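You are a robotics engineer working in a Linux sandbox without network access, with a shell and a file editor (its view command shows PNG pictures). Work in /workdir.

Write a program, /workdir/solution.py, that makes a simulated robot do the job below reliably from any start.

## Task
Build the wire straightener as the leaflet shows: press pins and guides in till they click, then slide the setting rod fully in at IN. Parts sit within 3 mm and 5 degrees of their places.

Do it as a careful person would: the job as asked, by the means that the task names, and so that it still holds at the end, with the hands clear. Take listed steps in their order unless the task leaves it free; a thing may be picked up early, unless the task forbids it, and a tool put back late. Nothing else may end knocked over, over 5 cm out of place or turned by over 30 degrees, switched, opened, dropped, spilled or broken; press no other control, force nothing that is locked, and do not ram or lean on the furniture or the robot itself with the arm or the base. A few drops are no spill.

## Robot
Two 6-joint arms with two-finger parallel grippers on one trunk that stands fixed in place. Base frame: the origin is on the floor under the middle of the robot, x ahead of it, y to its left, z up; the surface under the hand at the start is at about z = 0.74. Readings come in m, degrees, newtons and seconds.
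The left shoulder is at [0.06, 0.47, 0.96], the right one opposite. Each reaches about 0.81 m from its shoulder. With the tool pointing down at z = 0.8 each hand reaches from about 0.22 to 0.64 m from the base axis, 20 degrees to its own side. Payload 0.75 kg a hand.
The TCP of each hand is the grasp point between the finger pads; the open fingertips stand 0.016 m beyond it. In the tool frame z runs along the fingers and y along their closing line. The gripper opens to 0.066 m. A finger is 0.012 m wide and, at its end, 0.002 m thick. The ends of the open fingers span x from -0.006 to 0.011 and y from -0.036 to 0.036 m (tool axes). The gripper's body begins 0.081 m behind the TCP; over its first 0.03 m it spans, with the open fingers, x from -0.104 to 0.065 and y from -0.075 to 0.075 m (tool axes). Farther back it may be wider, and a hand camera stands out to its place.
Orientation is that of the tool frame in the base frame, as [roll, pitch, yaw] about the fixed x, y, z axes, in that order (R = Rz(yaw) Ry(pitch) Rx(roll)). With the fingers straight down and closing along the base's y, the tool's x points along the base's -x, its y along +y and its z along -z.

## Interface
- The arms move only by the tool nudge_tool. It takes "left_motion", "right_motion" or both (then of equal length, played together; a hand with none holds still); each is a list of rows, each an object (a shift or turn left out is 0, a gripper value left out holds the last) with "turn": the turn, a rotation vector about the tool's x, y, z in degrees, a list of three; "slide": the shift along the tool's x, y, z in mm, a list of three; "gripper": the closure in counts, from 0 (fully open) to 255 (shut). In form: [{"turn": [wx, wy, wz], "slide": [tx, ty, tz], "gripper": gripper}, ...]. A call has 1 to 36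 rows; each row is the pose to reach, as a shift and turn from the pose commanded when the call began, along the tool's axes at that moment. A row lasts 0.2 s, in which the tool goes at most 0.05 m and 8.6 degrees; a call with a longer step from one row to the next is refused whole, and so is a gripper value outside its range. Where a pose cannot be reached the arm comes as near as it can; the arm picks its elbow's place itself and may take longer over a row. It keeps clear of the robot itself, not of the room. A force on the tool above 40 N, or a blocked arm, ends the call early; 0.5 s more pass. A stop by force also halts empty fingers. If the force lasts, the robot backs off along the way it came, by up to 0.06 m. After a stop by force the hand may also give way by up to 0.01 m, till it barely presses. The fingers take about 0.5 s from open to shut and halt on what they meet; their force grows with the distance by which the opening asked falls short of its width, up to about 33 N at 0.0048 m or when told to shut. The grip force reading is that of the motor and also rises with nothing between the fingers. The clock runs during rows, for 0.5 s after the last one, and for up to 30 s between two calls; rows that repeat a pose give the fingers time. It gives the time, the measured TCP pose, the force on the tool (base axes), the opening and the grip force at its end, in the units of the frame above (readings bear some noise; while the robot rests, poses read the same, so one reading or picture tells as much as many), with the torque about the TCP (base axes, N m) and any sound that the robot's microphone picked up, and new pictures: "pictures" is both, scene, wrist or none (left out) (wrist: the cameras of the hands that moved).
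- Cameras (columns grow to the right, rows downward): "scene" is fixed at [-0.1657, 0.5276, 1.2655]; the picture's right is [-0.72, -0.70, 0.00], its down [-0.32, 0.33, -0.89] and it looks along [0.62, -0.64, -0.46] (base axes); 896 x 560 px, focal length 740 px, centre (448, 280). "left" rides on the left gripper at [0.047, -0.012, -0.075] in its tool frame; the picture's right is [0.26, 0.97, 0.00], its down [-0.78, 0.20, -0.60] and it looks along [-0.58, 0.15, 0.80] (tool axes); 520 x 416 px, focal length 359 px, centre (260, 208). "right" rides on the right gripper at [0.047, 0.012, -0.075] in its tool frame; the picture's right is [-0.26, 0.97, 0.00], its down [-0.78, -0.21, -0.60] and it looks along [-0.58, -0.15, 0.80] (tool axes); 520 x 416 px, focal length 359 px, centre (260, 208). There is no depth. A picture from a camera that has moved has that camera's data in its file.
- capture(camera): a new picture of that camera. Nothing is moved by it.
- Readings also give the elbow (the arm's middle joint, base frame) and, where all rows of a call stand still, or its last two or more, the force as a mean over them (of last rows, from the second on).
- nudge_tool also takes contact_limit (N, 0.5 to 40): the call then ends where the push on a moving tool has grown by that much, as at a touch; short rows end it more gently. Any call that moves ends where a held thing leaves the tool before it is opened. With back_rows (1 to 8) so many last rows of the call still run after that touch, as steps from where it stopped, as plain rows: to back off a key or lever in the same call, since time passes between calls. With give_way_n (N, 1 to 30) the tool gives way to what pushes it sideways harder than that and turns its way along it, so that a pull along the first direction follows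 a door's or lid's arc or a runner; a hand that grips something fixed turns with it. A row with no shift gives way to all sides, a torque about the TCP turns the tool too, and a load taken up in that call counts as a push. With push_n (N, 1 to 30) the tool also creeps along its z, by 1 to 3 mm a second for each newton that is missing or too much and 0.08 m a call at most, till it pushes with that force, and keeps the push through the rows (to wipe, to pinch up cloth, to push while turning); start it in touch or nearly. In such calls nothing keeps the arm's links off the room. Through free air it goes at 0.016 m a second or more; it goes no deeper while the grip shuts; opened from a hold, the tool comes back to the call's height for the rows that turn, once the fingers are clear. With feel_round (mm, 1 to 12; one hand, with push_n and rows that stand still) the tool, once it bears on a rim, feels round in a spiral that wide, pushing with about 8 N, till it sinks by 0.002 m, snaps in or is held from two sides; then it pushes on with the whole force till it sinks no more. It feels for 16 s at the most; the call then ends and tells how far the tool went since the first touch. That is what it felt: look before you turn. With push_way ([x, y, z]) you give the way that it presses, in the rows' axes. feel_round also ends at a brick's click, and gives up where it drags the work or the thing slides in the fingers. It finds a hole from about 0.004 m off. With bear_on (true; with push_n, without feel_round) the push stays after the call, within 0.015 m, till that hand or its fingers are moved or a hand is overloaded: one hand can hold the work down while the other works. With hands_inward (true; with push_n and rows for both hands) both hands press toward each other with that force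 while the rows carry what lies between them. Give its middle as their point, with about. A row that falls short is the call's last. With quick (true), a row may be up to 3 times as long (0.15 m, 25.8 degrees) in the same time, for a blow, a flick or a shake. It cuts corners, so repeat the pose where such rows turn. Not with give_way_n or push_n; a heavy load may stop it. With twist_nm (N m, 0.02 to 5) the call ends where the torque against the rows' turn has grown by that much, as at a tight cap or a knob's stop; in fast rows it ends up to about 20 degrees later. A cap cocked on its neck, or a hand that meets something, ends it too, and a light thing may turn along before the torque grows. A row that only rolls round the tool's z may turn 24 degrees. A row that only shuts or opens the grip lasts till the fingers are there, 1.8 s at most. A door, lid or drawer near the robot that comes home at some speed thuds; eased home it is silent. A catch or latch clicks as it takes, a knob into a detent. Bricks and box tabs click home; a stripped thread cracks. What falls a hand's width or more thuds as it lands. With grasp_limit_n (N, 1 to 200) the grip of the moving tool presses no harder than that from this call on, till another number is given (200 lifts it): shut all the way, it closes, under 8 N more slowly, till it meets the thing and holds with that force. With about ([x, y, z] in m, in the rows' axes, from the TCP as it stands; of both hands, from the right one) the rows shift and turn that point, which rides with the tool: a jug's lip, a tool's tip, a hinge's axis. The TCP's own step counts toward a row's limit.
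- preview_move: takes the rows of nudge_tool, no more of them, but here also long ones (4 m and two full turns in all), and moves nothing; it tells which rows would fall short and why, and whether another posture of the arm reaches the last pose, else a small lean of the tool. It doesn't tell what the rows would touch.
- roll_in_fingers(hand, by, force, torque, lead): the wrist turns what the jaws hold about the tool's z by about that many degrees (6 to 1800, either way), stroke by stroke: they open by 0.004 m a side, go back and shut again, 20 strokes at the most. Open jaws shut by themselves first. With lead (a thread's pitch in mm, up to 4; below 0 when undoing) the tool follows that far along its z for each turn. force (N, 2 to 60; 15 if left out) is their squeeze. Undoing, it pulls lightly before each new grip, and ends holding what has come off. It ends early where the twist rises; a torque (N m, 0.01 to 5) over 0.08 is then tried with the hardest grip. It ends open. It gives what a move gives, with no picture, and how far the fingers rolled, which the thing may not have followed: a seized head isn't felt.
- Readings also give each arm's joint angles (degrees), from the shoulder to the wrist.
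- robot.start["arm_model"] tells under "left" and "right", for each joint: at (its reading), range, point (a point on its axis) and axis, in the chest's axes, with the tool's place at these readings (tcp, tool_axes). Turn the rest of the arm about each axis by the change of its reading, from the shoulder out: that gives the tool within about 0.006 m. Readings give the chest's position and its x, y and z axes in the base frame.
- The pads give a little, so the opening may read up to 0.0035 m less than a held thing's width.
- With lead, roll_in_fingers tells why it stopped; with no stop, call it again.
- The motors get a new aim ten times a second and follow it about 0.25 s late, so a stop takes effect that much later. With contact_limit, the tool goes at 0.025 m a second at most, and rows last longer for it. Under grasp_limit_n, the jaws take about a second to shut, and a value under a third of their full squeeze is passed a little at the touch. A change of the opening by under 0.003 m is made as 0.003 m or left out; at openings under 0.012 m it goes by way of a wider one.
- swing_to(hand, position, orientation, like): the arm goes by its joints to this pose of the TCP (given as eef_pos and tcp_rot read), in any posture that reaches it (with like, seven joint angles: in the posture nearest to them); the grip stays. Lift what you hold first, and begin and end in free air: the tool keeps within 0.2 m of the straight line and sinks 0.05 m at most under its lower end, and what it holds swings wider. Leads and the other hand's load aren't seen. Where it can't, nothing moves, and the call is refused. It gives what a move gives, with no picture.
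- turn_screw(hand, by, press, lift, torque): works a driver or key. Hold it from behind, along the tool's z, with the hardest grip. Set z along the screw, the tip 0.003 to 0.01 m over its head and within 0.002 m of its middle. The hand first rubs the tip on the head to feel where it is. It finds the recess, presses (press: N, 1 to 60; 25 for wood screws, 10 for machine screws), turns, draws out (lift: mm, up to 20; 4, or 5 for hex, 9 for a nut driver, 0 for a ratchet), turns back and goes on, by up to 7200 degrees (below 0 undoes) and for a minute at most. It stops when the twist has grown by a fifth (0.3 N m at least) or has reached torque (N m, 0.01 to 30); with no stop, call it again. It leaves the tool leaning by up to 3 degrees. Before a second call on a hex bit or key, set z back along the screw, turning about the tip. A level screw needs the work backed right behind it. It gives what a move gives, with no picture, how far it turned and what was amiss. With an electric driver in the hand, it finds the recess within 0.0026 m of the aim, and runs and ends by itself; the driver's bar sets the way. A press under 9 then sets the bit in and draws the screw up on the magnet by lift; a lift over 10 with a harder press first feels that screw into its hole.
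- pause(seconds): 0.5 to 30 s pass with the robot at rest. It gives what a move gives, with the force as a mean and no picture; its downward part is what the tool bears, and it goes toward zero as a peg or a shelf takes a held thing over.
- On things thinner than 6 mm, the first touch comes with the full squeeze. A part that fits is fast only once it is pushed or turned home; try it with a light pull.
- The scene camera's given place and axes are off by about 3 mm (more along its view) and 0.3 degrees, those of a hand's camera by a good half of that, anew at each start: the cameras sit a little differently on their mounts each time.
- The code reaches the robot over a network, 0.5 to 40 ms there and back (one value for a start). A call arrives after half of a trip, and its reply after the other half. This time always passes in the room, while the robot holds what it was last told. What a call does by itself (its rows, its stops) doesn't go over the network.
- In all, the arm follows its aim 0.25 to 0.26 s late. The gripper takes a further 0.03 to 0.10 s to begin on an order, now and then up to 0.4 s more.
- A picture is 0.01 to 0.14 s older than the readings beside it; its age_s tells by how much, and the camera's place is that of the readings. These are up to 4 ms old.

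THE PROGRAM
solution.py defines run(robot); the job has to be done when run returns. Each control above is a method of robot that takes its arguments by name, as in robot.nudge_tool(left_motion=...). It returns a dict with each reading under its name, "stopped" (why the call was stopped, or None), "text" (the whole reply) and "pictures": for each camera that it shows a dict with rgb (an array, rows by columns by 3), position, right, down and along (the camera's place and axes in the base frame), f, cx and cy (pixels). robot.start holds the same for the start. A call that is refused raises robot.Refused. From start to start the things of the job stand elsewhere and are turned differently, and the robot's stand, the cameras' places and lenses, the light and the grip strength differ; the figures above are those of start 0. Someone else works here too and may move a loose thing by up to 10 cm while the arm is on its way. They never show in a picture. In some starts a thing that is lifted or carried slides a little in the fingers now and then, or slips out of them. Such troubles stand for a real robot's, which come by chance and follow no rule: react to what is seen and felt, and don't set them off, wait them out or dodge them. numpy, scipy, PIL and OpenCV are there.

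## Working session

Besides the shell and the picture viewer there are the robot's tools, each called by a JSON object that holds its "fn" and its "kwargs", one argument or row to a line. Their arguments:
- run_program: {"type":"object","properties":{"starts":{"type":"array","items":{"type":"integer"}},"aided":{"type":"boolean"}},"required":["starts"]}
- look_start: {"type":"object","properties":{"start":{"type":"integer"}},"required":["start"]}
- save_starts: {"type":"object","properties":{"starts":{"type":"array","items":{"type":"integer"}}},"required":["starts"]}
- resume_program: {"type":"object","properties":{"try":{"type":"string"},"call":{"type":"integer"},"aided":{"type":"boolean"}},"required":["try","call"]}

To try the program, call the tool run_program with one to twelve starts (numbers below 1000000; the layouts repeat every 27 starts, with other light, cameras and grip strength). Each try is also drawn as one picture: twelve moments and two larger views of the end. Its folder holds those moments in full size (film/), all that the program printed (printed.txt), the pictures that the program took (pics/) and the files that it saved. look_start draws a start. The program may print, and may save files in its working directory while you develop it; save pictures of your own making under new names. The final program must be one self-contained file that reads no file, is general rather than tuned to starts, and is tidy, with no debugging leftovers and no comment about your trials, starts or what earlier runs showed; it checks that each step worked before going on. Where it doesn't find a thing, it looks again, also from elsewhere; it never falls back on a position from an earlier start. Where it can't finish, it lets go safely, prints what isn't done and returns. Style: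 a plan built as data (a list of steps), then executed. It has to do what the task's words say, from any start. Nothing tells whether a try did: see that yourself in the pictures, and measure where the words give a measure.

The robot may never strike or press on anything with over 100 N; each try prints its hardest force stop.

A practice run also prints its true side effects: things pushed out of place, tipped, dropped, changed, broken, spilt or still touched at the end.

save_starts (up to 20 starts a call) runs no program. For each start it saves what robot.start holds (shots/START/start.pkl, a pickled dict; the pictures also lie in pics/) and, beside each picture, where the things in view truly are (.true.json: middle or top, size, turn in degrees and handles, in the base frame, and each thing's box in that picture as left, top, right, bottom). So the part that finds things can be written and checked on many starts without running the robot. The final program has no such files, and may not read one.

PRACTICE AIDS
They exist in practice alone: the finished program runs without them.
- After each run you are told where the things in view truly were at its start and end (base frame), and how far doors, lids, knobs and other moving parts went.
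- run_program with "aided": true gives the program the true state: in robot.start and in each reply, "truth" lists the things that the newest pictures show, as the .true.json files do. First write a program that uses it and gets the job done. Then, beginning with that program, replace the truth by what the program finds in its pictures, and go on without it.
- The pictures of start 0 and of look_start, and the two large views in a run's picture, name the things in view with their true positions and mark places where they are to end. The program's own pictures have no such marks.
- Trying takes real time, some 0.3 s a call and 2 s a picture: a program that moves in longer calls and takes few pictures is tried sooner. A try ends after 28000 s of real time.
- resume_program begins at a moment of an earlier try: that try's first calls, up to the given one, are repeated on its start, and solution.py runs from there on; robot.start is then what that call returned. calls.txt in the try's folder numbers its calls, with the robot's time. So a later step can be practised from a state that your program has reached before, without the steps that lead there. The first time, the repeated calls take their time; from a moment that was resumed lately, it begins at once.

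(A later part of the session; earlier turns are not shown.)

```bash
cd /workdir; cat src/g_survey.py src/h_find.py src/k_eyes.py
```

```text
# ------------------------------------------------------------------ ways and viewpoints

CRUISE = BENCH + 50.0
PARKED = np.array([8.0, -8.0, 108.0, 0.0, 80.0, 0.0])


def raised(arm, q, lift):
    """The posture with the tool higher and a little nearer to the shoulder."""
    pose = arm.tool(q)
    inward = unit((arm.shoulder - place_of(pose)) * [1, 1, 0])
    return arm.joints_for(moved(pose, lift * (UP + 0.3 * inward)))


def route(arm, goal, obstacles, opening, load=None):
    """Postures that lead to the goal through free air, or None."""
    def gaps(postures):
        poses = arm.tool(postures)
        gap = arm.gaps(poses, opening, obstacles)
        return gap if load is None else np.minimum(gap, load.gaps(poses, obstacles))

    first, last = np.minimum(gaps(np.array([arm.joints, goal])), 15.0) - 1.0
    middle = (arm.joints + goal) / 2
    for lift in (0, 25, 60, 100, 150):
        for bent in (False, True):
            ends = [raised(arm, q, lift) for q in (arm.joints, goal)]
            path = np.array([ends[0], *([raised(arm, middle, 1.5 * lift + 30)] if bent else []), ends[1], goal])
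            if (arm.leeway(path[:-1]) > -4).all():
                way = densely(np.vstack([arm.joints, path]))
                poses = arm.tool(way)
                travelled = np.concatenate([[0], np.cumsum(strides(poses))]) * ROW_SHIFT
                needed = np.minimum(14.0, np.minimum(first + 0.15 * travelled,
                                                     last + 0.15 * (travelled[-1] - travelled)))
                if (gaps(way) >= needed).all() and arm.can_take(way, -5.0).all():
                    return path if lift or bent else path[-1:]
    return None


def viewpoints(arm, target, distance, obstacles, elevations=(45, 60, 75)):
    """Postures from which the hand's camera looks at a point."""
    azimuth, elevation, roll = combinations(np.arange(0, 360, 20), elevations, np.arange(0, 360, 20))
    cameras = shift(*target) @ turn(Z, azimuth) @ turn(Y, 90 + elevation) @ turn(Z, roll) @ shift(z=-distance)
    tools = cameras @ invert(arm.lens())
    q = arm.joints_for(tools)
    fine = arm.can_take(q, 4.0)
    fine[fine] = arm.gaps(tools[fine], OPEN, obstacles) > 12.0
    return q[fine]


# ------------------------------------------------------------------ finding things

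TRUNK = box((-200, 183), (-700, 700), (600, 858))   # the robot keeps its hands out of here
KIT = {ROD: 1, BUSH: 5, GUIDE: 2, ROLLER: 5, PIN: 5}
LYING, LEANING = (1.5, 1.5, 0.3, 0.7, 0.7, 4), (1.5, 1.5, 1.5, 7, 7, 5)   # spreads about a first guess


def best_views(views, point, others, count):
    """The nearest, steepest views that show a point."""
    probes = point + lattice((-8, 8), (-8, 8), (4,))
    views = sorted(views, key=lambda view: length(view.eye - point) / view.focal / (0.6 + unit(view.eye - point)[Z]))
    return list(islice((view for view in views if view.shows(probes, others).sum() >= 3), count))


@cache
def sketch(model, direction):
    """Some of a small model's edges as seen from a direction, and how many each stands for."""
    edges = model.outline(250.0 * unit(np.array(direction, float)))
    thinning = 1 + len(edges) // 40
    return edges[::thinning], thinning


def scan(model, poses, offsets, views, slack):
    """How well the model's edges agree with the views at each pose, shifted by each offset."""
    total, count = 0.0, 0
    middle = place_of(poses).mean(0)
    for view in views:
        eyes = carry(invert(poses), view.eye[None])[:, 0]
        sketches = [sketch(model, tuple(direction)) for direction in np.rint(6 * unit(eyes))]
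        points, tangents = map(np.vstack, zip(*(posed(pose, edges) for pose, (edges, _) in zip(poses, sketches))))
        pixels, normals = (array.astype(np.float32) for array in view.normals(points, tangents))
        shifts = (view.project(middle + offsets) - view.project(middle[None])).astype(np.float32)
        sizes, weights = np.array([(len(edges), thinning) for edges, thinning in sketches]).T
        scores = view.agreement(pixels + shifts[:, None], normals, slack * view.focal / length(view.eye - middle))
        total += np.add.reduceat(scores, np.cumsum(sizes) - sizes, axis=1) * weights
        count += sizes * weights
    return ((total - 0.1 * count) / np.sqrt(count)).T


def painted(seen, model):
    """How much the paints seen in several views are a model's; other foreign ones count a little."""
    worth = np.array([0] + [1.0 if paint in model.paints else 0.0 if paint in ("bench", "blue") else 0.25
                            for paint in PAINTS], np.float32)
    return worth[seen].sum(0) / ((seen > 0).sum(0, np.float32) + 1.0)


def square(reach, step):
    steps = np.arange(-(reach // step), reach // step + 1) * step
    return lattice(steps, steps, [0])


class Scene:
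    """What stands and lies where."""

    def __init__(self, trays):
        self.trays = [Thing(model, pose) for model, pose in zip(TRAYS, trays)]
        self.middle = place_of(trays).mean(0) * [1, 1, 0] + BENCH * UP
        self.station = self.leaflet = self.stand = self.bed = None
        self.loose = []
        self.fitted = {}   # seat -> the part that stands in it

    def work(self):
        """The bed with what stands in it."""
        return [self.bed, *self.fitted.values()]

    def things(self):
        known = self.trays + [self.station, self.leaflet, self.stand] + self.work() + self.loose
        return [thing for thing in known if thing is not None]

    def assembly(self):
        return Assembly([Thing(thing.model, invert(self.bed.pose) @ thing.pose) for thing in self.work()])

    def move_bed(self, pose):
        """Puts the bed, level on the bench, and its parts at another place on the map."""
        motion = flat_pose(*place_of(pose)[:2], BED_TOP, heading(pose[:3, X])) @ invert(self.bed.pose)
        for thing in self.work():
            thing.pose = motion @ thing.pose

    def forget(self, thing):
        self.loose = [other for other in self.loose if other is not thing]
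        self.fitted = {seat: other for seat, other in self.fitted.items() if other is not thing}

    def solids(self, *without):
        return [solid for thing in self.things() if thing not in without for solid in thing.solids] + [TRUNK]

    def near(self, point, reach, *without):
        return [solid for solid in self.solids(*without) if solid.distance(point) < reach]

    def ground(self, points):
        """The height of the top that a part would lie on at each point."""
        heights = np.full(points.shape[:-1], BENCH)
        for thing in self.trays + [self.stand, self.bed]:
            if thing is not None:
                top = thing.solids[0].corners[:, Z].max()
                over = thing.solids[0].distance(points * [1, 1, 0] + (top - 1) * UP) < 0
                heights[over] = np.maximum(heights[over], top)
        return heights

    def ours(self, points, margin):
        """Which points lie over this station's part of the bench, by a margin."""
        level = points * [1, 1, 0] + BENCH * UP
        x, y, _ = np.moveaxis(carry(invert(self.station.pose), level), -1, 0)
        return ((x > margin) & (x < 500 - margin) & (y < -margin) & (y > -650 + max(margin, 0))
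                & (self.leaflet.solids[0].distance(level) > max(margin, 3.0)))

    def find_furniture(self, model, views, offset, reach, yaws):
        """The bench or the leaflet, which stand somewhere about the trays."""
        poses, offsets = flat_pose(*(self.middle + offset), yaws), square(reach, 5.0)
        others = self.solids()
        scores = np.zeros((len(poses), len(offsets)))
        for view in views:
            edges = sighted(model, poses[len(poses) // 2], view, others)[::2]
            for score, pose in zip(scores, poses):
                points, tangents = posed(pose, edges)
                score += view.agreement(view.project(points + offsets[:, None]),
                                        view.normals(points, tangents)[1], 6.0).sum(-1)
        i, j = np.unravel_index(scores.argmax(), scores.shape)
        found = fit(model, moved(poses[i], offsets[j]), views, (4, 4, 0, 0, 0, 1), others, draws=300)
        return Thing(model, found.pose) if found.support > 0.4 else None

    def find_block(self, model, views, z, looks=None):
        """The bed or the rod's stand, by its paint and by its outline, or that of `looks`."""
        plan = Plan(self.middle[X] + np.array([-170, 170]), self.middle[Y] + np.array([-260, 260]), 4.0, 110.0)
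        corners = model.solids[0].corners
        points = plan.points(z + corners[:, Z].max())
        share = painted(np.array([view.paint_at(points) for view in views]), model)
        for tray in self.trays:
            share[tray.solids[0].distance(points * [1, 1, 0] + (BENCH + 8) * UP) < 4] = 0.0
        half = corners.max(0)
        inside = lattice(np.linspace(-1, 1, 15) * (half[X] - 4), np.linspace(-1, 1, 5) * (half[Y] - 4), [0])
        around = rectangle(0, 0, 0, half[X] + 7, half[Y] + 7, 14)[:, :3]
        weights = np.concatenate([np.ones(len(inside)), -np.ones(len(around))])
        _, (x, y, yaw) = plan.match(share, np.vstack([inside, around]), np.arange(0.0, 180.0, 3.0), weights)
        others = self.near(np.array([x, y, BENCH]), 150.0, self.stand, *self.work())
        views = best_views(views, np.array([x, y, BED_TOP + 10]), others, 6)
        found = max((fit(looks or model, flat_pose(x, y, z, yaw + turned), views, (4, 4, 0, 0, 0, 2), others, draws=400)
                     for turned in (0, 180)), key=lambda found: found.merit)
        return Thing(model, found.pose) if found.support > 0.4 else None

    def find_rod(self, views):
        """Looks for the rod in the forks of its stand."""
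        views = best_views(views, self.stand.place + 30.0 * UP, (), 8)
        found = max((fit(ROD, self.stand.pose @ flat_pose(0, 0, 30, yaw) @ shift(x=96) @ turn(Y, 90), views,
                         (6, 0.5, 0.3, 0, 0.1, 0.3), self.stand.solids, self.stand.pose, 300) for yaw in (0, 180)),
                    key=lambda found: found.merit)
        handle = painted(np.array([view.paint_at(carry(found.pose, ROD.core)) for view in views]), ROD)
        if found.support > ROD.support and handle.mean() > 0.4:
            self.loose.append(Thing(ROD, found.pose))

    def refind_bed(self, views):
        """Looks for the bed with its parts, first where it was; tells whether it was seen."""
        others = self.solids(*self.work())
        found = fit(self.assembly(), self.bed.pose, best_views(views, self.bed.place + 30.0 * UP, others, 4),
                    (6, 6, 0.5, 0.1, 0.1, 3), others, draws=1500)
        log('  refind bed', untwist(invert(self.bed.pose) @ found.pose), '%.2f %d' % (found.support, found.count))  #DBG
        bed = found if found.support > 0.5 else self.find_block(BED, views, BED_TOP, self.assembly())
        if bed:
            self.move_bed(bed.pose)
        return bed is not None

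    def weed(self, views):
        """Strikes loose parts off the map that the pictures show not to be there."""
        for thing in self.loose:
            others = self.near(thing.place, 120.0, thing)
            found = fit(thing.model, thing.pose, best_views(views, thing.place, others, 3), LYING, others, draws=120)
            if found.count > 60 and found.support < thing.model.support - 0.12:
                log('  weeded', thing.model.name, thing.place, '%.2f %d' % (found.support, found.count))  #DBG
                self.forget(thing)

    def missing(self, model):
        return KIT[model] - sum(thing.model is model for thing in self.things())


class Search:
    """Finds missing parts in the colours that nothing on the map accounts for."""

    def __init__(self, scene, views, middle, reach):
        self.scene, self.views = scene, views
        plan = Plan(middle[X] + np.array([-1, 1]) * min(reach, 280), middle[Y] + np.array([-reach, reach]), 3.0, 0)
        self.floor = plan.points(0.0)
        self.floor[..., Z] = scene.ground(self.floor)
        self.points = self.floor + np.array([6.0, 15.0, 26.0])[:, None, None, None] * UP
        self.open = scene.ours(self.floor, -5.0)
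        self.seen = np.array([view.paint_at(self.points) for view in views])
        for view, seen in zip(views, self.seen):
            foreign = seen > PAINT_NUMBERS["blue"]
            behind = self.behind(view, self.points[foreign])
            seen[foreign] *= scene.ours(behind, 2.0) & ~scene.bed.solids[0].hides(view.eye, behind, 1.5)
        for thing in scene.things():
            if thing.model in KIT:
                self.account_for(thing)

    @staticmethod
    def behind(view, points):
        """Where the rays through points meet the bench."""
        return view.eye + (points - view.eye) * (BENCH - view.eye[Z]) / (points - view.eye)[:, Z:]

    def account_for(self, thing):
        for solid in thing.solids:
            self.open &= solid.distance(self.floor * [1, 1, 0] + solid.centre[Z] * UP) > 4.0
            near = length(self.floor - solid.centre) < solid.radius + 45.0
            for view, seen in zip(self.views, self.seen):
                foreign = near & (seen > PAINT_NUMBERS["blue"])
                if foreign.any():
                    seen[foreign] *= ~solid.hides(view.eye, self.behind(view, self.points[foreign]), 2.5)

    def promise(self, model):
        """How much each place looks like a kind of part; the bed's top is worth a look last."""
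        share = np.max([blur(layer, 1.2) for layer in painted(self.seen, model)], 0)
        return np.where(self.floor[..., Z] == BED_TOP, np.maximum(share, 0.22), share) * self.open

    def identify(self, models, point, leaning):
        """The kind and pose of a part near a point that best explain the pictures."""
        others = self.scene.near(point, 70.0)
        views, offsets = best_views(self.views, point, others, 5), square(15, 3.0)
        grounds = np.unique(self.scene.ground(point + square(24, 8.0)))
        guesses = []
        for model in models if views else ():
            step = np.degrees(4.0 / max(length(model.shape.points).max(), 15.0))
            for (height, tilt, roll, period), ground in product(model.leanings if leaning else model.rests, grounds):
                yaws = np.linspace(0, period, int(np.ceil(period / step)), endpoint=False)
                poses = flat_pose(point[X], point[Y], ground + height, yaws) @ turn(Y, tilt) @ turn(Z, roll)
                scores = scan(model, poses, offsets, views[:3], 2.0)
                i, j = np.unravel_index(scores.argmax(), scores.shape)
                guesses.append((scores[i, j], model, moved(poses[i], offsets[j])))
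        guesses.sort(key=lambda guess: -guess[0])
        best = None, Fit(None, 0.0, 0)
        for score, model, pose in guesses[:3 + leaning]:
            if score > max(0.8 * guesses[0][0], 1.0):
                found = fit_part(model, pose, views, LEANING if leaning else LYING, others, draws=120 + 200 * leaning)
                colour = painted(np.array([view.paint_at(carry(found.pose, model.core)) for view in views]), model)
                if found.count > 60 and colour.mean() > 0.2 and found.merit > best[1].merit:
                    best = model, found
        return best

    def adopt(self, model, pose):
        rivals = [solid for thing in self.scene.things() if thing.model in KIT for solid in thing.solids]
        if self.scene.missing(model) > 0 and all(solid.distance(place_of(pose)) > 3.0 for solid in rivals):
            self.scene.loose.append(Thing(model, pose))
            self.account_for(self.scene.loose[-1])
            return True
        return False

    def run(self, patience=25):
        """Puts what it finds on the map, trying the most promising places first."""
        doubtful, promises = [], {}
        while len(doubtful) < patience:
            promises = promises or {model: self.promise(model) for model in KIT if self.scene.missing(model)}
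            if not promises:
                break
            promise = np.max(list(promises.values()), 0) * self.open
            cell = np.unravel_index(promise.argmax(), promise.shape)
            if promise[cell] < 0.2:
                break
            point = self.floor[cell] + 10.0 * UP
            self.open &= length(self.floor - self.floor[cell]) > 14.0
            models = [model for model in promises if promises[model][cell] > 0.6 * promise[cell]]
            model, found = self.identify(models, point, False)
            if promise[cell] > 0.55 and (model is None or found.support < model.support + 0.15):
                other, leaning = self.identify(models, point, True)
                if leaning.support > found.support + 0.07:
                    model, found = other, leaning
            log('   search',point,'%.2f'%promise[cell],model and model.name,'%.2f %d'%(found.support,found.count))  #DBG
            if model and found.support > model.support + 0.05 and self.adopt(model, found.pose):
                promises = {}
            else:
                doubtful.append((model, found))
        for model, found in sorted(doubtful, key=lambda pair: -pair[1].merit):
            if model and found.support > model.support:
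                self.adopt(model, found.pose)


# ------------------------------------------------------------------ looking about

SURVEY = ((-110, 250), (10, 270), (130, 240), (140, 110), (130, -10),
          (20, 60), (10, 170), (-110, 120), (-110, -10), (30, -80))   # ahead of and aside from the middle


class Explorer:
    """Moves the arms through free air, and makes and mends the map."""

    def __init__(self, robot):
        self.rig = Rig(robot)
        self.arms = self.rig.arms
        self.scene = self.calibration = None
        self.tints = {}
        self.unmapped = []   # room to keep out of while there is no map
        self.camera = given_camera(robot.start["pictures"]["scene"])
        self.first_views = ([self.rig.scene_view(self.camera, robot.start)]
                            + [self.look(arm, robot.start) for arm in self.arms])

    def other(self, arm):
        return self.arms[arm is self.arms[0]]

    def obstacles(self, arm):
        return (self.scene.solids() if self.scene else self.unmapped) + self.other(arm).solids()

    def travel(self, arm, goal, load=None, **options):
        """Goes to a posture by a free way, if need be by way of the parking posture."""
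        if np.isnan(goal).any():
            raise Setback("out of reach")
        obstacles = self.obstacles(arm)
        if not arm.sure:
            q, c = arm.joints, arm.command  #DBG
            with suppress(Setback):
                self.rig.swing(arm, arm.joints)
            log('    RESYNC lag', 10 * (q - c), 'moved', 10 * (arm.joints - q))  #DBG
        path = route(arm, goal, obstacles, arm.opening, load)
        if path is None:
            home = route(arm, PARKED, obstacles, arm.opening, load)
            if home is not None:
                self.rig.follow(arm, home)
                path = route(arm, goal, obstacles, arm.opening, load)
        if path is None:
            raise Setback("no free way for the %s arm" % arm.hand)
        return self.rig.follow(arm, path, **options)

    def park(self, arm):
        if abs(arm.joints - PARKED).max() > 5.0:
            self.travel(arm, PARKED)

    def look(self, arm, reply=None):
        view = self.rig.hand_view(arm, reply)
        view.tint = self.tints.get(arm, view.tint)
        return view

    def view_from(self, arm, goal, load=None):
        return self.look(arm, self.travel(arm, goal, load, picture=True, rests=1))

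    def look_at(self, arm, target, distance, earlier=()):
        """A picture of a place, from a posture unlike the earlier ones; None if there is none."""
        q = viewpoints(arm, target, distance, self.obstacles(arm))
        if not len(q):
            return None
        worth = -2.0 * arm.camera(q)[:, Z, Z] - abs(q - arm.joints).max(1) / 120.0
        unlike = [length(q[:, 3:] - view.joints[3:]) for view in earlier if view.arm is arm]
        worth += np.min(unlike + [np.full(len(q), 70.0)], 0) / 60.0
        for goal in q[np.argsort(-worth)[:5]]:
            if route(arm, goal, self.obstacles(arm), OPEN) is not None:
                return self.view_from(arm, goal)
        return None

    def pictures_of(self, place, count):
        """Pictures of a place on the bench by the nearer hand."""
        arm = min(self.arms, key=lambda arm: length(arm.shoulder - place))
        self.park(self.other(arm))
        self.rig.grip(arm, OPEN)
        views = []
        for _ in range(count):
            views += filter(None, [self.look_at(arm, place * [1, 1, 0] + BED_TOP * UP, 240.0, views)])
        return views

    def tour(self, middle):
        """Pictures of the whole bench from both hands."""
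        views = []
        for arm in self.arms:
            self.park(self.other(arm))
            self.rig.grip(arm, OPEN)
            for ahead, aside in SURVEY:
                view = self.look_at(arm, middle + [ahead, -arm.sign * aside, 10.0], 260.0, views)
                views += [view] if view else []
            self.park(arm)
        return views

    def survey(self):
        """Calibrates on the trays and maps the bench."""
        views = list(self.first_views)
        for aside in (0.0, -25.0, 15.0):
            for arm in self.arms:
                self.rig.swing(arm, PARKED + [aside, 0, 0, 0, 0, 0])
            views.append(self.rig.scene_view(self.camera))
            trays = find_trays([view for view in views if view.arm is None])
            if trays is not None:
                break
        else:
            raise Setback("the kit trays are not to be seen")
        x, y, _ = middle = np.append(trays[:, :2].mean(0), BENCH)
        self.unmapped = [box((0, 1200), (-1200, 1200), (600, BENCH + 80)),
                         box((x + 190, 1200), (-1200, 1200), (BENCH, 1050)),
                         box((x - 110, 1200), (-1200, y - 330), (BENCH, BENCH + 150))]
        views += self.tour(middle)
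        self.calibration = Calibration(self.arms, self.camera, trays)
        used = [view for view in views if self.calibration.add(view)]
        if self.calibration.polish(views) > 0.4 or min(
                sum(view.arm is arm for view in used) for arm in self.arms) < 4:
            raise Setback("the cameras could not be calibrated")
        self.scene = self.map_bench(views)

    def map_bench(self, views):
        scene = Scene(self.calibration.tray_poses())
        bare = scene.middle + lattice(np.arange(-160, 170, 12), np.arange(-110, 111, 12), [0])
        for camera in {view.arm for view in views}:
            hues = np.vstack([sample(view.hues, view.project(bare[view.shows(bare)]) / 2)
                              for view in views if view.arm is camera])
            tint = np.median(hues, 0)
            for _ in range(3):
                tint = np.median(hues[(abs(hues - tint) < [0.15, 0.04]).all(-1)], 0)
            self.tints[camera] = tint
        for view in views:
            view.forget()
            view.tint = self.tints[view.arm]
        scene.station = scene.find_furniture(STATION, views, (-190, 305, 0), 55, np.arange(-3, 3.1, 1))
        scene.leaflet = scene.find_furniture(LEAFLET, views, (200, 0, 0), 110, np.arange(-9, 9.1, 1.5))
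        scene.bed = scene.find_block(BED, views, BED_TOP)
        scene.stand = scene.find_block(STAND, views, BENCH)
        if None in (scene.station, scene.leaflet, scene.bed, scene.stand):
            raise Setback("the bench, the leaflet, the bed or the rod's stand is not to be seen")
        scene.find_rod(views)
        Search(scene, views, scene.middle, 400.0).run()
        return scene
```

```bash
cd /workdir; cat src/i_grips.py
```

```text
# ------------------------------------------------------------------ seats and grips

@dataclass(eq=False)
class Seat:
    """A place in the bed, which its part enters against the place's z."""
    model: Model
    pose: np.ndarray
    depth: float          # from where the part first meets the seat
    way: tuple            # distances from home at which the hand holds the part; at the first it lets go
    leeway: float         # up to which distance from home a part counts as being there
    under: object = None  # the seat that has to be filled before

    @property
    def clicks(self):
        return self.model in (PIN, GUIDE)

    @property
    def lift(self):
        return 20.0 + self.depth * self.pose[Z, Z]

    def stance(self, pose):
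        """A part's distance from home, its miss at the seat's mouth and its tilt, from its pose in the bed."""
        local = invert(self.pose) @ pose
        mouth = self.model.shape.points[:, Z].min() + self.depth
        crossing = place_of(local) + local[:3, Z] * (mouth - local[Z, 3]) / local[Z, Z]
        return local[Z, 3], length(crossing[:2]), angle_between(local[:3, Z], UP)


BUSHES = [Seat(BUSH, shift(x, y, 6.0), 4.0, (0.0,), 2.2) for x, y in HOLES]
ROLLERS = [Seat(ROLLER, bush.pose @ shift(z=1.5), 16.0, (2.0,), 2.8, bush) for bush in BUSHES]
PINS = [Seat(PIN, roller.under.pose, 30.0, (9.0,), 3.5, roller) for roller in ROLLERS]
GUIDES = [Seat(GUIDE, shift(x, 0.0, 3.0), 10.0, (3.5,), 3.5) for x in SLOTS]
WIRE_PATH = Seat(ROD, shift(-100.0, 0.0, 7.5) @ turn(Y, -90), 178.0, (0.0, 70.0, 140.0, 212.0), 2.0)


@dataclass
class Grips:
    """Poses of the tool in a part's frame, and the turns that leave the part looking the same."""
    poses: np.ndarray
    widths: np.ndarray
    worth: np.ndarray
    seating: np.ndarray   # what a grip is worth for setting the part into the bed
    symmetries: np.ndarray


# Where a part may sit on the pads (tool x and z), and what that is worth.
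PAD_PLACES = np.array([(3, 10, 0), (3, 12, -0.6), (3, 13.5, -1.0), (-0.5, 12, -2.5), (6.5, 12, -2.5)])
PAD = np.array([3.0, 0.0, 10.0])
FINGERTIP = lattice((-2.0, 8.5), (-2.0, 2.0), (16.0,))
MAKESHIFT = -1.5   # grips worth less serve only where no better one does
NO = -np.inf
LIFT = 30.0


def pinches(width, frame=np.eye(4), tilts=range(-180, 180, 15), worth=0.0, best=None):
    """Grips that close along the frame's y; with a best tilt they serve for seating too."""
    tilt, place = combinations(tilts, range(len(PAD_PLACES)))
    x, z, firmness = PAD_PLACES[place].T
    seating = np.full(len(tilt), NO) if best is None else worth + firmness - abs(tilt - best) / 25.0
    return [frame @ turn(Y, 180 - tilt) @ shift(-x, 0.0, -z), np.full(len(tilt), width), worth + firmness, seating]


def from_above(width, lowest, frame=np.eye(4), worth=0.0):
    """Grips for seating, which keep the fingertips at a height in the part's frame."""
    poses, *rest = pinches(width, frame, range(-55, 61, 5), worth, 0.0)
    return [shift(z=lowest - carry(poses, FINGERTIP)[..., Z].min(-1)) @ poses, *rest]


def grips(spin, flips, *families):
    spins, flip = combinations(np.arange(0, 360, spin), flips)
    return Grips(*map(np.concatenate, zip(*families)), turn(X, flip) @ turn(Z, spins))


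ACROSS = (-120, -105, -90, -75, 75, 90, 105, 120)
ENDWISE = turn(X, 90)
GRIPS = {
    BUSH: grips(10, (0, 180), from_above(16, -2.5), from_above(16, 2.0, worth=-2),
                pinches(16, tilts=ACROSS), pinches(20, ENDWISE, [0])),
    ROLLER: grips(10, (0, 180), from_above(34, -6.5), pinches(34, tilts=ACROSS),
                  pinches(34, shift(z=5), range(-45, 46, 15), -2), pinches(15, ENDWISE @ shift(z=9), [0])),
    PIN: grips(10, (0,), from_above(21.6, 10.5), pinches(21.6, shift(z=15), ACROSS),
               pinches(10, shift(z=-3), ACROSS + (-135, 135)), pinches(40, ENDWISE, [0]),
               pinches(10, shift(z=15) @ ENDWISE @ shift(z=11.5), [0], -2)),
    GUIDE: grips(180, (0,), pinches(26.4, ENDWISE), *[
        family for width, frame in ((17.6, turn(Z, 0)), (12, turn(Z, 90))) for family in (
            from_above(width, 1.0, frame), from_above(width, 5.0, frame, -2), pinches(width, frame),
            pinches(width, frame @ shift(z=7), worth=-2), pinches(width, frame @ shift(z=-7), worth=-2))]),
    ROD: grips(10, (0,), pinches(13, shift(z=3), range(-75, -34, 5), best=-65.0),
               pinches(13, tilts=range(-135, 136, 15)))}
SKEWS = shift(*PAD) @ twist(np.pad(lattice((0, -18, 18), [0], (0, -18, 18)), ((0, 0), (3, 0)))) @ shift(*-PAD)


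def levelled(model, pose):
    """A round part's pose, spun so that its y is level."""
    if model is GUIDE:
        return pose
    axis = pose[:3, Z]
    return shift(*place_of(pose)) @ turn(Z, heading(axis)) @ turn(Y, angle_between(axis, UP))


def ease(arm, tools, lift):
    """How easily the arm takes each tool pose and lifts from it; NO where it cannot."""
    worth = np.where(tools[..., Z, Z] < -0.45, 3.0, NO)
    for rise in (0.0, lift):
        open_ = worth > NO
        q = arm.joints_for(moved(tools[open_], rise * UP))
        liking = np.minimum(arm.leeway(q) / 4, 3.0 - abs(q[:, 3]) / 40)   # the forearm's roll is soft
        worth[open_] = np.where(arm.can_take(q, 1.5), np.minimum(worth[open_], liking), NO)
    return worth


@dataclass
class Move:
    """One hand takes a part to a pose."""
    worth: float
    arm: Arm
    thing: Thing
    approach: np.ndarray   # the tool in the part's frame as the fingers shut
    held: np.ndarray       # the part in the tool's frame after that
    width: float
    stop: np.ndarray       # where the part is put down on its way; None if it goes into the bed


# ------------------------------------------------------------------ planning

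class Planner:
    """Chooses parts, hands and grips."""

    def __init__(self, arms, scene):
        self.arms, self.scene = arms, scene
        self.least = MAKESHIFT
        self.shunned = []   # arms with tool poses that led to a setback

    def rate(self, arm, tools, widths, obstacles, lift=LIFT):
        """Ease of each tool pose plus the room that the hand has there; NO where it does not fit."""
        worth = ease(arm, tools, lift)
        widths = np.broadcast_to(widths, worth.shape)
        for width in np.unique(widths):
            for rise, extra, least, weight in ((1.5, 4, 1.5, 0.8), (1.5, 12, NO, 0.4), (15, 4, 1.5, 0.2)):
                chosen = (worth > NO) & (widths == width)
                gaps = arm.gaps(moved(tools[chosen], rise * UP), width + extra, obstacles, 5.0)
                worth[chosen] += np.where(gaps > least, weight * np.clip(gaps, 0, 5), NO)
        for pose in (pose for owner, pose in self.shunned if owner is arm):
            worth -= 4.0 * ((length(place_of(tools) - place_of(pose)) < 25)
                            & ((tools[..., :3, :3] * pose[:3, :3]).sum((-1, -2)) > 2.73))
        return worth

    def along(self, arm, way, local, widths, lift):
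        """The worth of tool poses in a part's frame all along a way: its poses, each with the things to ignore."""
        worth = np.full(local.shape[:-2], np.inf)
        widths = np.broadcast_to(widths, worth.shape)
        for pose, *without in way:
            open_ = worth > NO
            worth[open_] = np.minimum(worth[open_], self.rate(
                arm, pose @ local[open_], widths[open_], self.scene.near(place_of(pose), 200.0, *without), lift))
        return worth

    def options(self, arm, model, way, chosen=True, lift=LIFT, skew=np.eye(4), extra=0.0):
        """Each grip's worth on a part that goes a way, and the tool's pose in the part's frame."""
        table = GRIPS[model]
        local = table.symmetries @ table.poses[:, None] @ skew
        chosen = chosen & (table.worth > self.least)
        worth = np.full(local.shape[:2], NO)
        worth[chosen] = self.along(arm, way, local[chosen], table.widths[chosen, None] + extra, lift)
        return worth.max(1), local[np.arange(len(local)), worth.argmax(1)]

    def picks(self, thing):
        """For each arm, the options on a loose part; a guide also squares itself in fingers that come askew."""
        thing.pose = levelled(thing.model, thing.pose)
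        way = [(thing.pose, thing)]
        picks = {arm: self.options(arm, thing.model, way) for arm in self.arms}
        if thing.model is GUIDE and self.least == NO:
            for (arm, (worth, local)), skew in product(picks.items(), SKEWS[1:]):
                other, askew = self.options(arm, GUIDE, way, skew=skew, extra=4.0)
                better = other - 4.0 > worth
                worth[better], local[better] = other[better] - 4.0, askew[better]
        return picks

    def way_into(self, seat):
        return [(self.scene.bed.pose @ seat.pose @ shift(z=left),) for left in seat.way]

    def seatings(self, seat):
        """For each arm, each grip's worth at a seat."""
        table, way = GRIPS[seat.model], self.way_into(seat)
        blocked = seat.model is ROD and ROD.shape.gaps(
            way[0][0] @ shift(z=np.arange(0, seat.way[-1] + 8, 8)), self.scene.solids(*self.scene.work())).min() < 4.0
        return {arm: table.seating + self.options(arm, seat.model, way, (table.seating > NO) & (not blocked), seat.lift)[0]
                for arm in self.arms}

    def direct(self, thing, picks, seatings, stop=None):
        moves, table = [], GRIPS[thing.model]
        for arm, (worth, local) in picks.items():
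            best = np.argmax(worth + seatings[arm])
            moves.append(Move(worth[best] + seatings[arm][best], arm, thing, local[best],
                              invert(table.poses[best]), table.widths[best], stop))
        return max(moves, key=lambda move: move.worth)

    def delivery(self, arm, part, width, way, lift=LIFT):
        """The best turn of a part in hand, of those that leave it the same, for going a way; None if none does."""
        turns = GRIPS[part.model].symmetries
        worth = self.along(arm, way, turns @ invert(part.pose), width, lift)
        return turns[worth.argmax()] if worth.max() > NO else None

    def free_spots(self, *without):
        """Level places with room around them, and how much."""
        scene = self.scene
        spots = scene.middle + lattice(np.arange(-200, 201, 10), np.arange(-300, 301, 10), [0])
        spots[:, Z] = scene.ground(spots)
        room = np.where(scene.ours(spots, 45.0) & np.isin(spots[:, Z], (BENCH, TRAY_TOP))
                        & (scene.ground(spots[:, None] + square(24, 24)) == spots[:, Z:]).all(1), 60.0, 0.0)
        for solid in scene.solids(*without):
            higher = solid.corners[:, Z].max() > spots[:, Z] + 1
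            room[higher] = np.minimum(room[higher], solid.distance(spots[higher] + 10 * UP))
        for socket in carry(scene.trays[1].pose, np.pad(PIN_SOCKETS, ((0, 0), (0, 1)))):
            room[length(spots - socket) < 30] = 0.0
        chosen = []
        for k in np.argsort(-room)[:np.count_nonzero(room > 26)]:
            if (length(spots[chosen] - spots[k]) > 35).all():
                chosen.append(k)
        return spots[chosen], room[chosen]

    def stops(self, model, spots, *without):
        """For each steady way to lie: that pose, level poses at the spots to carry it, and their spots."""
        for height, tilt, roll, period in model.rests:
            if tilt != 180 and (model is not PIN or tilt):
                spot, yaw = combinations(np.arange(len(spots)), np.arange(0, period, 20))
                places = shift(*spots[spot].T) @ turn(Z, yaw)
                rest = shift(z=height) @ turn(Y, tilt) @ turn(Z, roll)
                fits = model.shape.gaps(moved(places @ rest, 3.0 * UP), self.scene.solids(*without), 2.0) > 1.0
                yield rest, places[fits], spot[fits]

    def prospects(self, model, rest, stops, worths):
        """For each stop, roughly the best that some arm makes of it with the grips it may use."""
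        table = GRIPS[model]
        floor = [box((-500, 500), (-500, 500), (-50, 0))]
        best = np.full(len(stops), NO)
        for arm, worth in worths.items():
            kinds, spins = combinations(np.flatnonzero(worth > NO), np.arange(len(table.symmetries)))
            tools = rest @ table.symmetries[spins] @ table.poses[kinds]
            fine = tools[:, Z, Z] < -0.45
            for width in np.unique(table.widths[kinds]):
                chosen = fine & (table.widths[kinds] == width)
                fine[chosen] = arm.gaps(tools[chosen], width + 8, floor, 1.0) > 0.3
            ranked = np.flatnonzero(fine)[np.argsort(-worth[kinds[fine]])]
            ranked = ranked[::1 + len(ranked) * len(stops) // 30000]
            if ranked.size:
                ways = ease(arm, stops[:, None] @ tools[ranked], LIFT) + worth[kinds[ranked]]
                best = np.maximum(best, ways.max(1))
        return best

    def by_way_of_stop(self, thing, picks, seatings=None):
        """The move to a place on the bench, from where the part can be seated if that is asked for."""
        model, table = thing.model, GRIPS[thing.model]
        spots, room = self.free_spots(thing)
        firsts = {arm: worth + table.worth for arm, (worth, _) in picks.items()}
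        stops = []
        for rest, places, spot in self.stops(model, spots, thing):
            worth = self.prospects(model, rest, places, firsts) + room[spot] / 15
            worth -= length(spots[spot] - thing.place) / 200 + 5.0 * (model in (BUSH, ROLLER)) * (rest[Z, Z] < 0.5)
            if seatings is not None:
                fine = worth > NO
                worth[fine] += self.prospects(model, rest, places[fine], seatings)
            for k in np.unique(spot[worth > NO]):
                best = np.argmax(np.where(spot == k, worth, NO))
                stops.append((worth[best], places[best] @ rest))
        moves = []
        for rough, stop in sorted(stops, key=lambda pair: -pair[0])[:12]:
            there = {arm: self.options(arm, model, [(stop, thing)], (firsts[arm] > NO) | (
                seatings is not None and seatings[arm] > NO)) for arm in self.arms}
            move = self.direct(thing, picks, {arm: table.worth + there[arm][0] for arm in self.arms}, stop)
            onward = 0.0 if seatings is None else self.direct(thing, there, seatings).worth
            move.worth = (move.worth + onward + rough) / 3
            moves += [move] if move.worth > NO else []
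            if len(moves) == 3:
                break
        return max(moves, key=lambda move: move.worth, default=None)

    def toward(self, seat):
        """Moves that take a part to a seat: straight there, by one stop, by two."""
        seatings, table = self.seatings(seat), GRIPS[seat.model]
        if max(worth.max() for worth in seatings.values()) == NO:
            return
        picks = {thing: self.picks(thing) for thing in self.scene.loose if thing.model is seat.model}
        move = max((self.direct(thing, picks[thing], seatings) for thing in picks), key=lambda move: move.worth)
        yield move if move.worth > NO else None
        firsts = {thing: max(worth.max() for worth, _ in picks[thing].values()) for thing in picks}
        things = [thing for thing in sorted(picks, key=firsts.get, reverse=True) if firsts[thing] > NO]
        for thing in things:
            yield self.by_way_of_stop(thing, picks[thing], seatings)
        steep = np.where(table.seating > table.worth - 1.85, table.worth, NO)
        for thing in things if self.least == NO else ():
            yield self.by_way_of_stop(thing, picks[thing], dict.fromkeys(self.arms, steep))

    def plan(self, seat):
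        """The next move toward filling a seat, if need be one that takes another part out of the way."""
        wanted = np.array([thing.place for thing in self.scene.loose if thing.model is seat.model])
        if not len(wanted):
            raise Missing(self.scene.bed.place)
        strays = [thing for thing in self.scene.loose if self.scene.ground(thing.place[None])[0] == BED_TOP]
        for self.least in (MAKESHIFT, NO):
            moves = chain((self.by_way_of_stop(stray, self.picks(stray)) for stray in strays), self.toward(seat))
            move = next(filter(None, moves), None)
            if move:
                return move
        for other in self.scene.loose:
            if other.model not in (seat.model, ROD) and length(wanted - other.place).min() < 70:
                move = self.by_way_of_stop(other, self.picks(other))
                if move:
                    return move
        raise Setback("no grip takes a %s to its seat" % seat.model.name)

    def clearing(self):
        """A move for a part by the bed that no grip could take once the bed has filled up, or None."""
        scene, self.least = self.scene, NO
        for thing in scene.loose:
            if thing.model is not ROD and scene.bed.solids[0].distance(thing.place) < 90:
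                picks, fitted = self.picks(thing), scene.fitted
                scene.fitted = {seat: Thing(seat.model, scene.bed.pose @ seat.pose) for seat in BUSHES
                                + ROLLERS * (thing.model is not BUSH) + PINS * (thing.model in (PIN, GUIDE))}
                hemmed = max(worth.max() for worth, _ in self.picks(thing).values()) == NO
                move = self.by_way_of_stop(thing, picks) if hemmed else None
                scene.fitted = fitted
                if move:
                    return move
        return None

    def any_stop(self, arm, part, width):
        """The nearest pose on the bench in which the hand can leave the part that it holds."""
        spots, _ = self.free_spots()
        as_held = shift(*-place_of(arm.tool() @ part.pose)) @ arm.tool() @ part.pose
        as_held = moved(as_held, -carry(as_held, part.model.shape.points)[:, Z].min() * UP)
        spots = spots[np.argsort(length(spots - arm.point(PAD)))]
        for stops in [places @ rest for rest, places, _ in self.stops(part.model, spots)] + [moved(as_held, spots)]:
            turns = GRIPS[part.model].symmetries
            for stop in stops[(ease(arm, stops[:, None] @ turns @ invert(part.pose), LIFT) > 1.0).any(-1)][:60]:
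                if self.delivery(arm, part, width, [(stop,)]) is not None:
                    return stop
        raise Setback("there is no place to put the %s down" % part.model.name)

    def regrip(self, thing, way):
        """The best grip on a part that stands in the bed, for taking it along a way."""
        table, self.least = GRIPS[thing.model], NO
        picks = {arm: self.options(arm, thing.model, way, table.seating > NO, 20.0) for arm in self.arms}
        return self.direct(thing, picks, dict.fromkeys(self.arms, table.seating))

    def presser(self, thing):
        """The arm, the tool's pose and its point with which the shut fingertips best press on a part."""
        tilt, lean, spin = combinations(np.arange(0, 61, 10), np.arange(0, 360, 20), np.arange(0, 360, 20))
        tools = turn(Z, lean) @ turn(Y, 180 - tilt) @ turn(Z, spin)
        heights = carry(tools, FINGERTIP)[..., Z]
        low = np.exp(heights.min(-1, keepdims=True) - heights)
        tips = low @ FINGERTIP / low.sum(-1, keepdims=True)
        tools = shift(*thing.place + thing.model.shape.points[:, Z].max() * UP) @ tools @ shift(*-tips.T)
        obstacles = self.scene.near(thing.place, 200.0, thing)
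        worth = np.array([self.rate(arm, tools, 0.0, obstacles) - tilt / 8
                          - np.nan_to_num(abs(arm.joints_for(tools) - arm.joints).max(-1)) / 100 for arm in self.arms])
        if worth.max() == NO:
            raise Setback("the %s cannot be pressed" % thing.model.name)
        hand, best = np.unravel_index(worth.argmax(), worth.shape)
        return self.arms[hand], tools[best], tips[best]

    def awkward(self, seat):
        """Whether the bed stands so that a seat is hard to get at."""
        self.least = MAKESHIFT
        return max(worth.max() for worth in self.seatings(seat).values()) < 5.0

    def handy_pose(self):
        """A pose for the bed across the robot's front, in the open between the trays."""
        scene = self.scene
        spots = scene.middle + lattice(np.arange(10, 80, 5), np.arange(-30, 31, 5), [12])
        room = np.min([solid.distance(spots) for thing in scene.trays + [scene.stand, scene.leaflet]
                       for solid in thing.solids], 0)
        x, y, _ = spots[np.argmax(np.minimum(room, 104) + 0.05 * room - 0.1 * spots[:, X])]
        return flat_pose(x, y, BED_TOP, 90 if 20 < heading(scene.bed.pose[:3, X]) < 160 else -90)

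    def haul(self):
        """A grip on an end pin and the bed's poses for a stretch toward the handy pose; None if there is none."""
        scene, goal = self.scene, self.handy_pose()
        motion = untwist(invert(scene.bed.pose) @ goal)
        pins = {scene.fitted[seat]: seat for seat in (PINS[0], PINS[-1])}
        ways = {pin: length(place_of(goal @ seat.pose) - pin.place) for pin, seat in pins.items()}
        for pin in sorted(pins, key=ways.get, reverse=True):
            beds = scene.bed.pose @ twist(np.outer(np.linspace(0.2, 1, 5), motion) * min(1.0, 50.0 / ways[pin]))
            move = self.regrip(pin, [(pin.pose, pin), (beds[-1] @ invert(scene.bed.pose) @ pin.pose, *scene.work())])
            if ways[pin] > 12.0 and move.worth > NO:
                return move, beds
        return None
```

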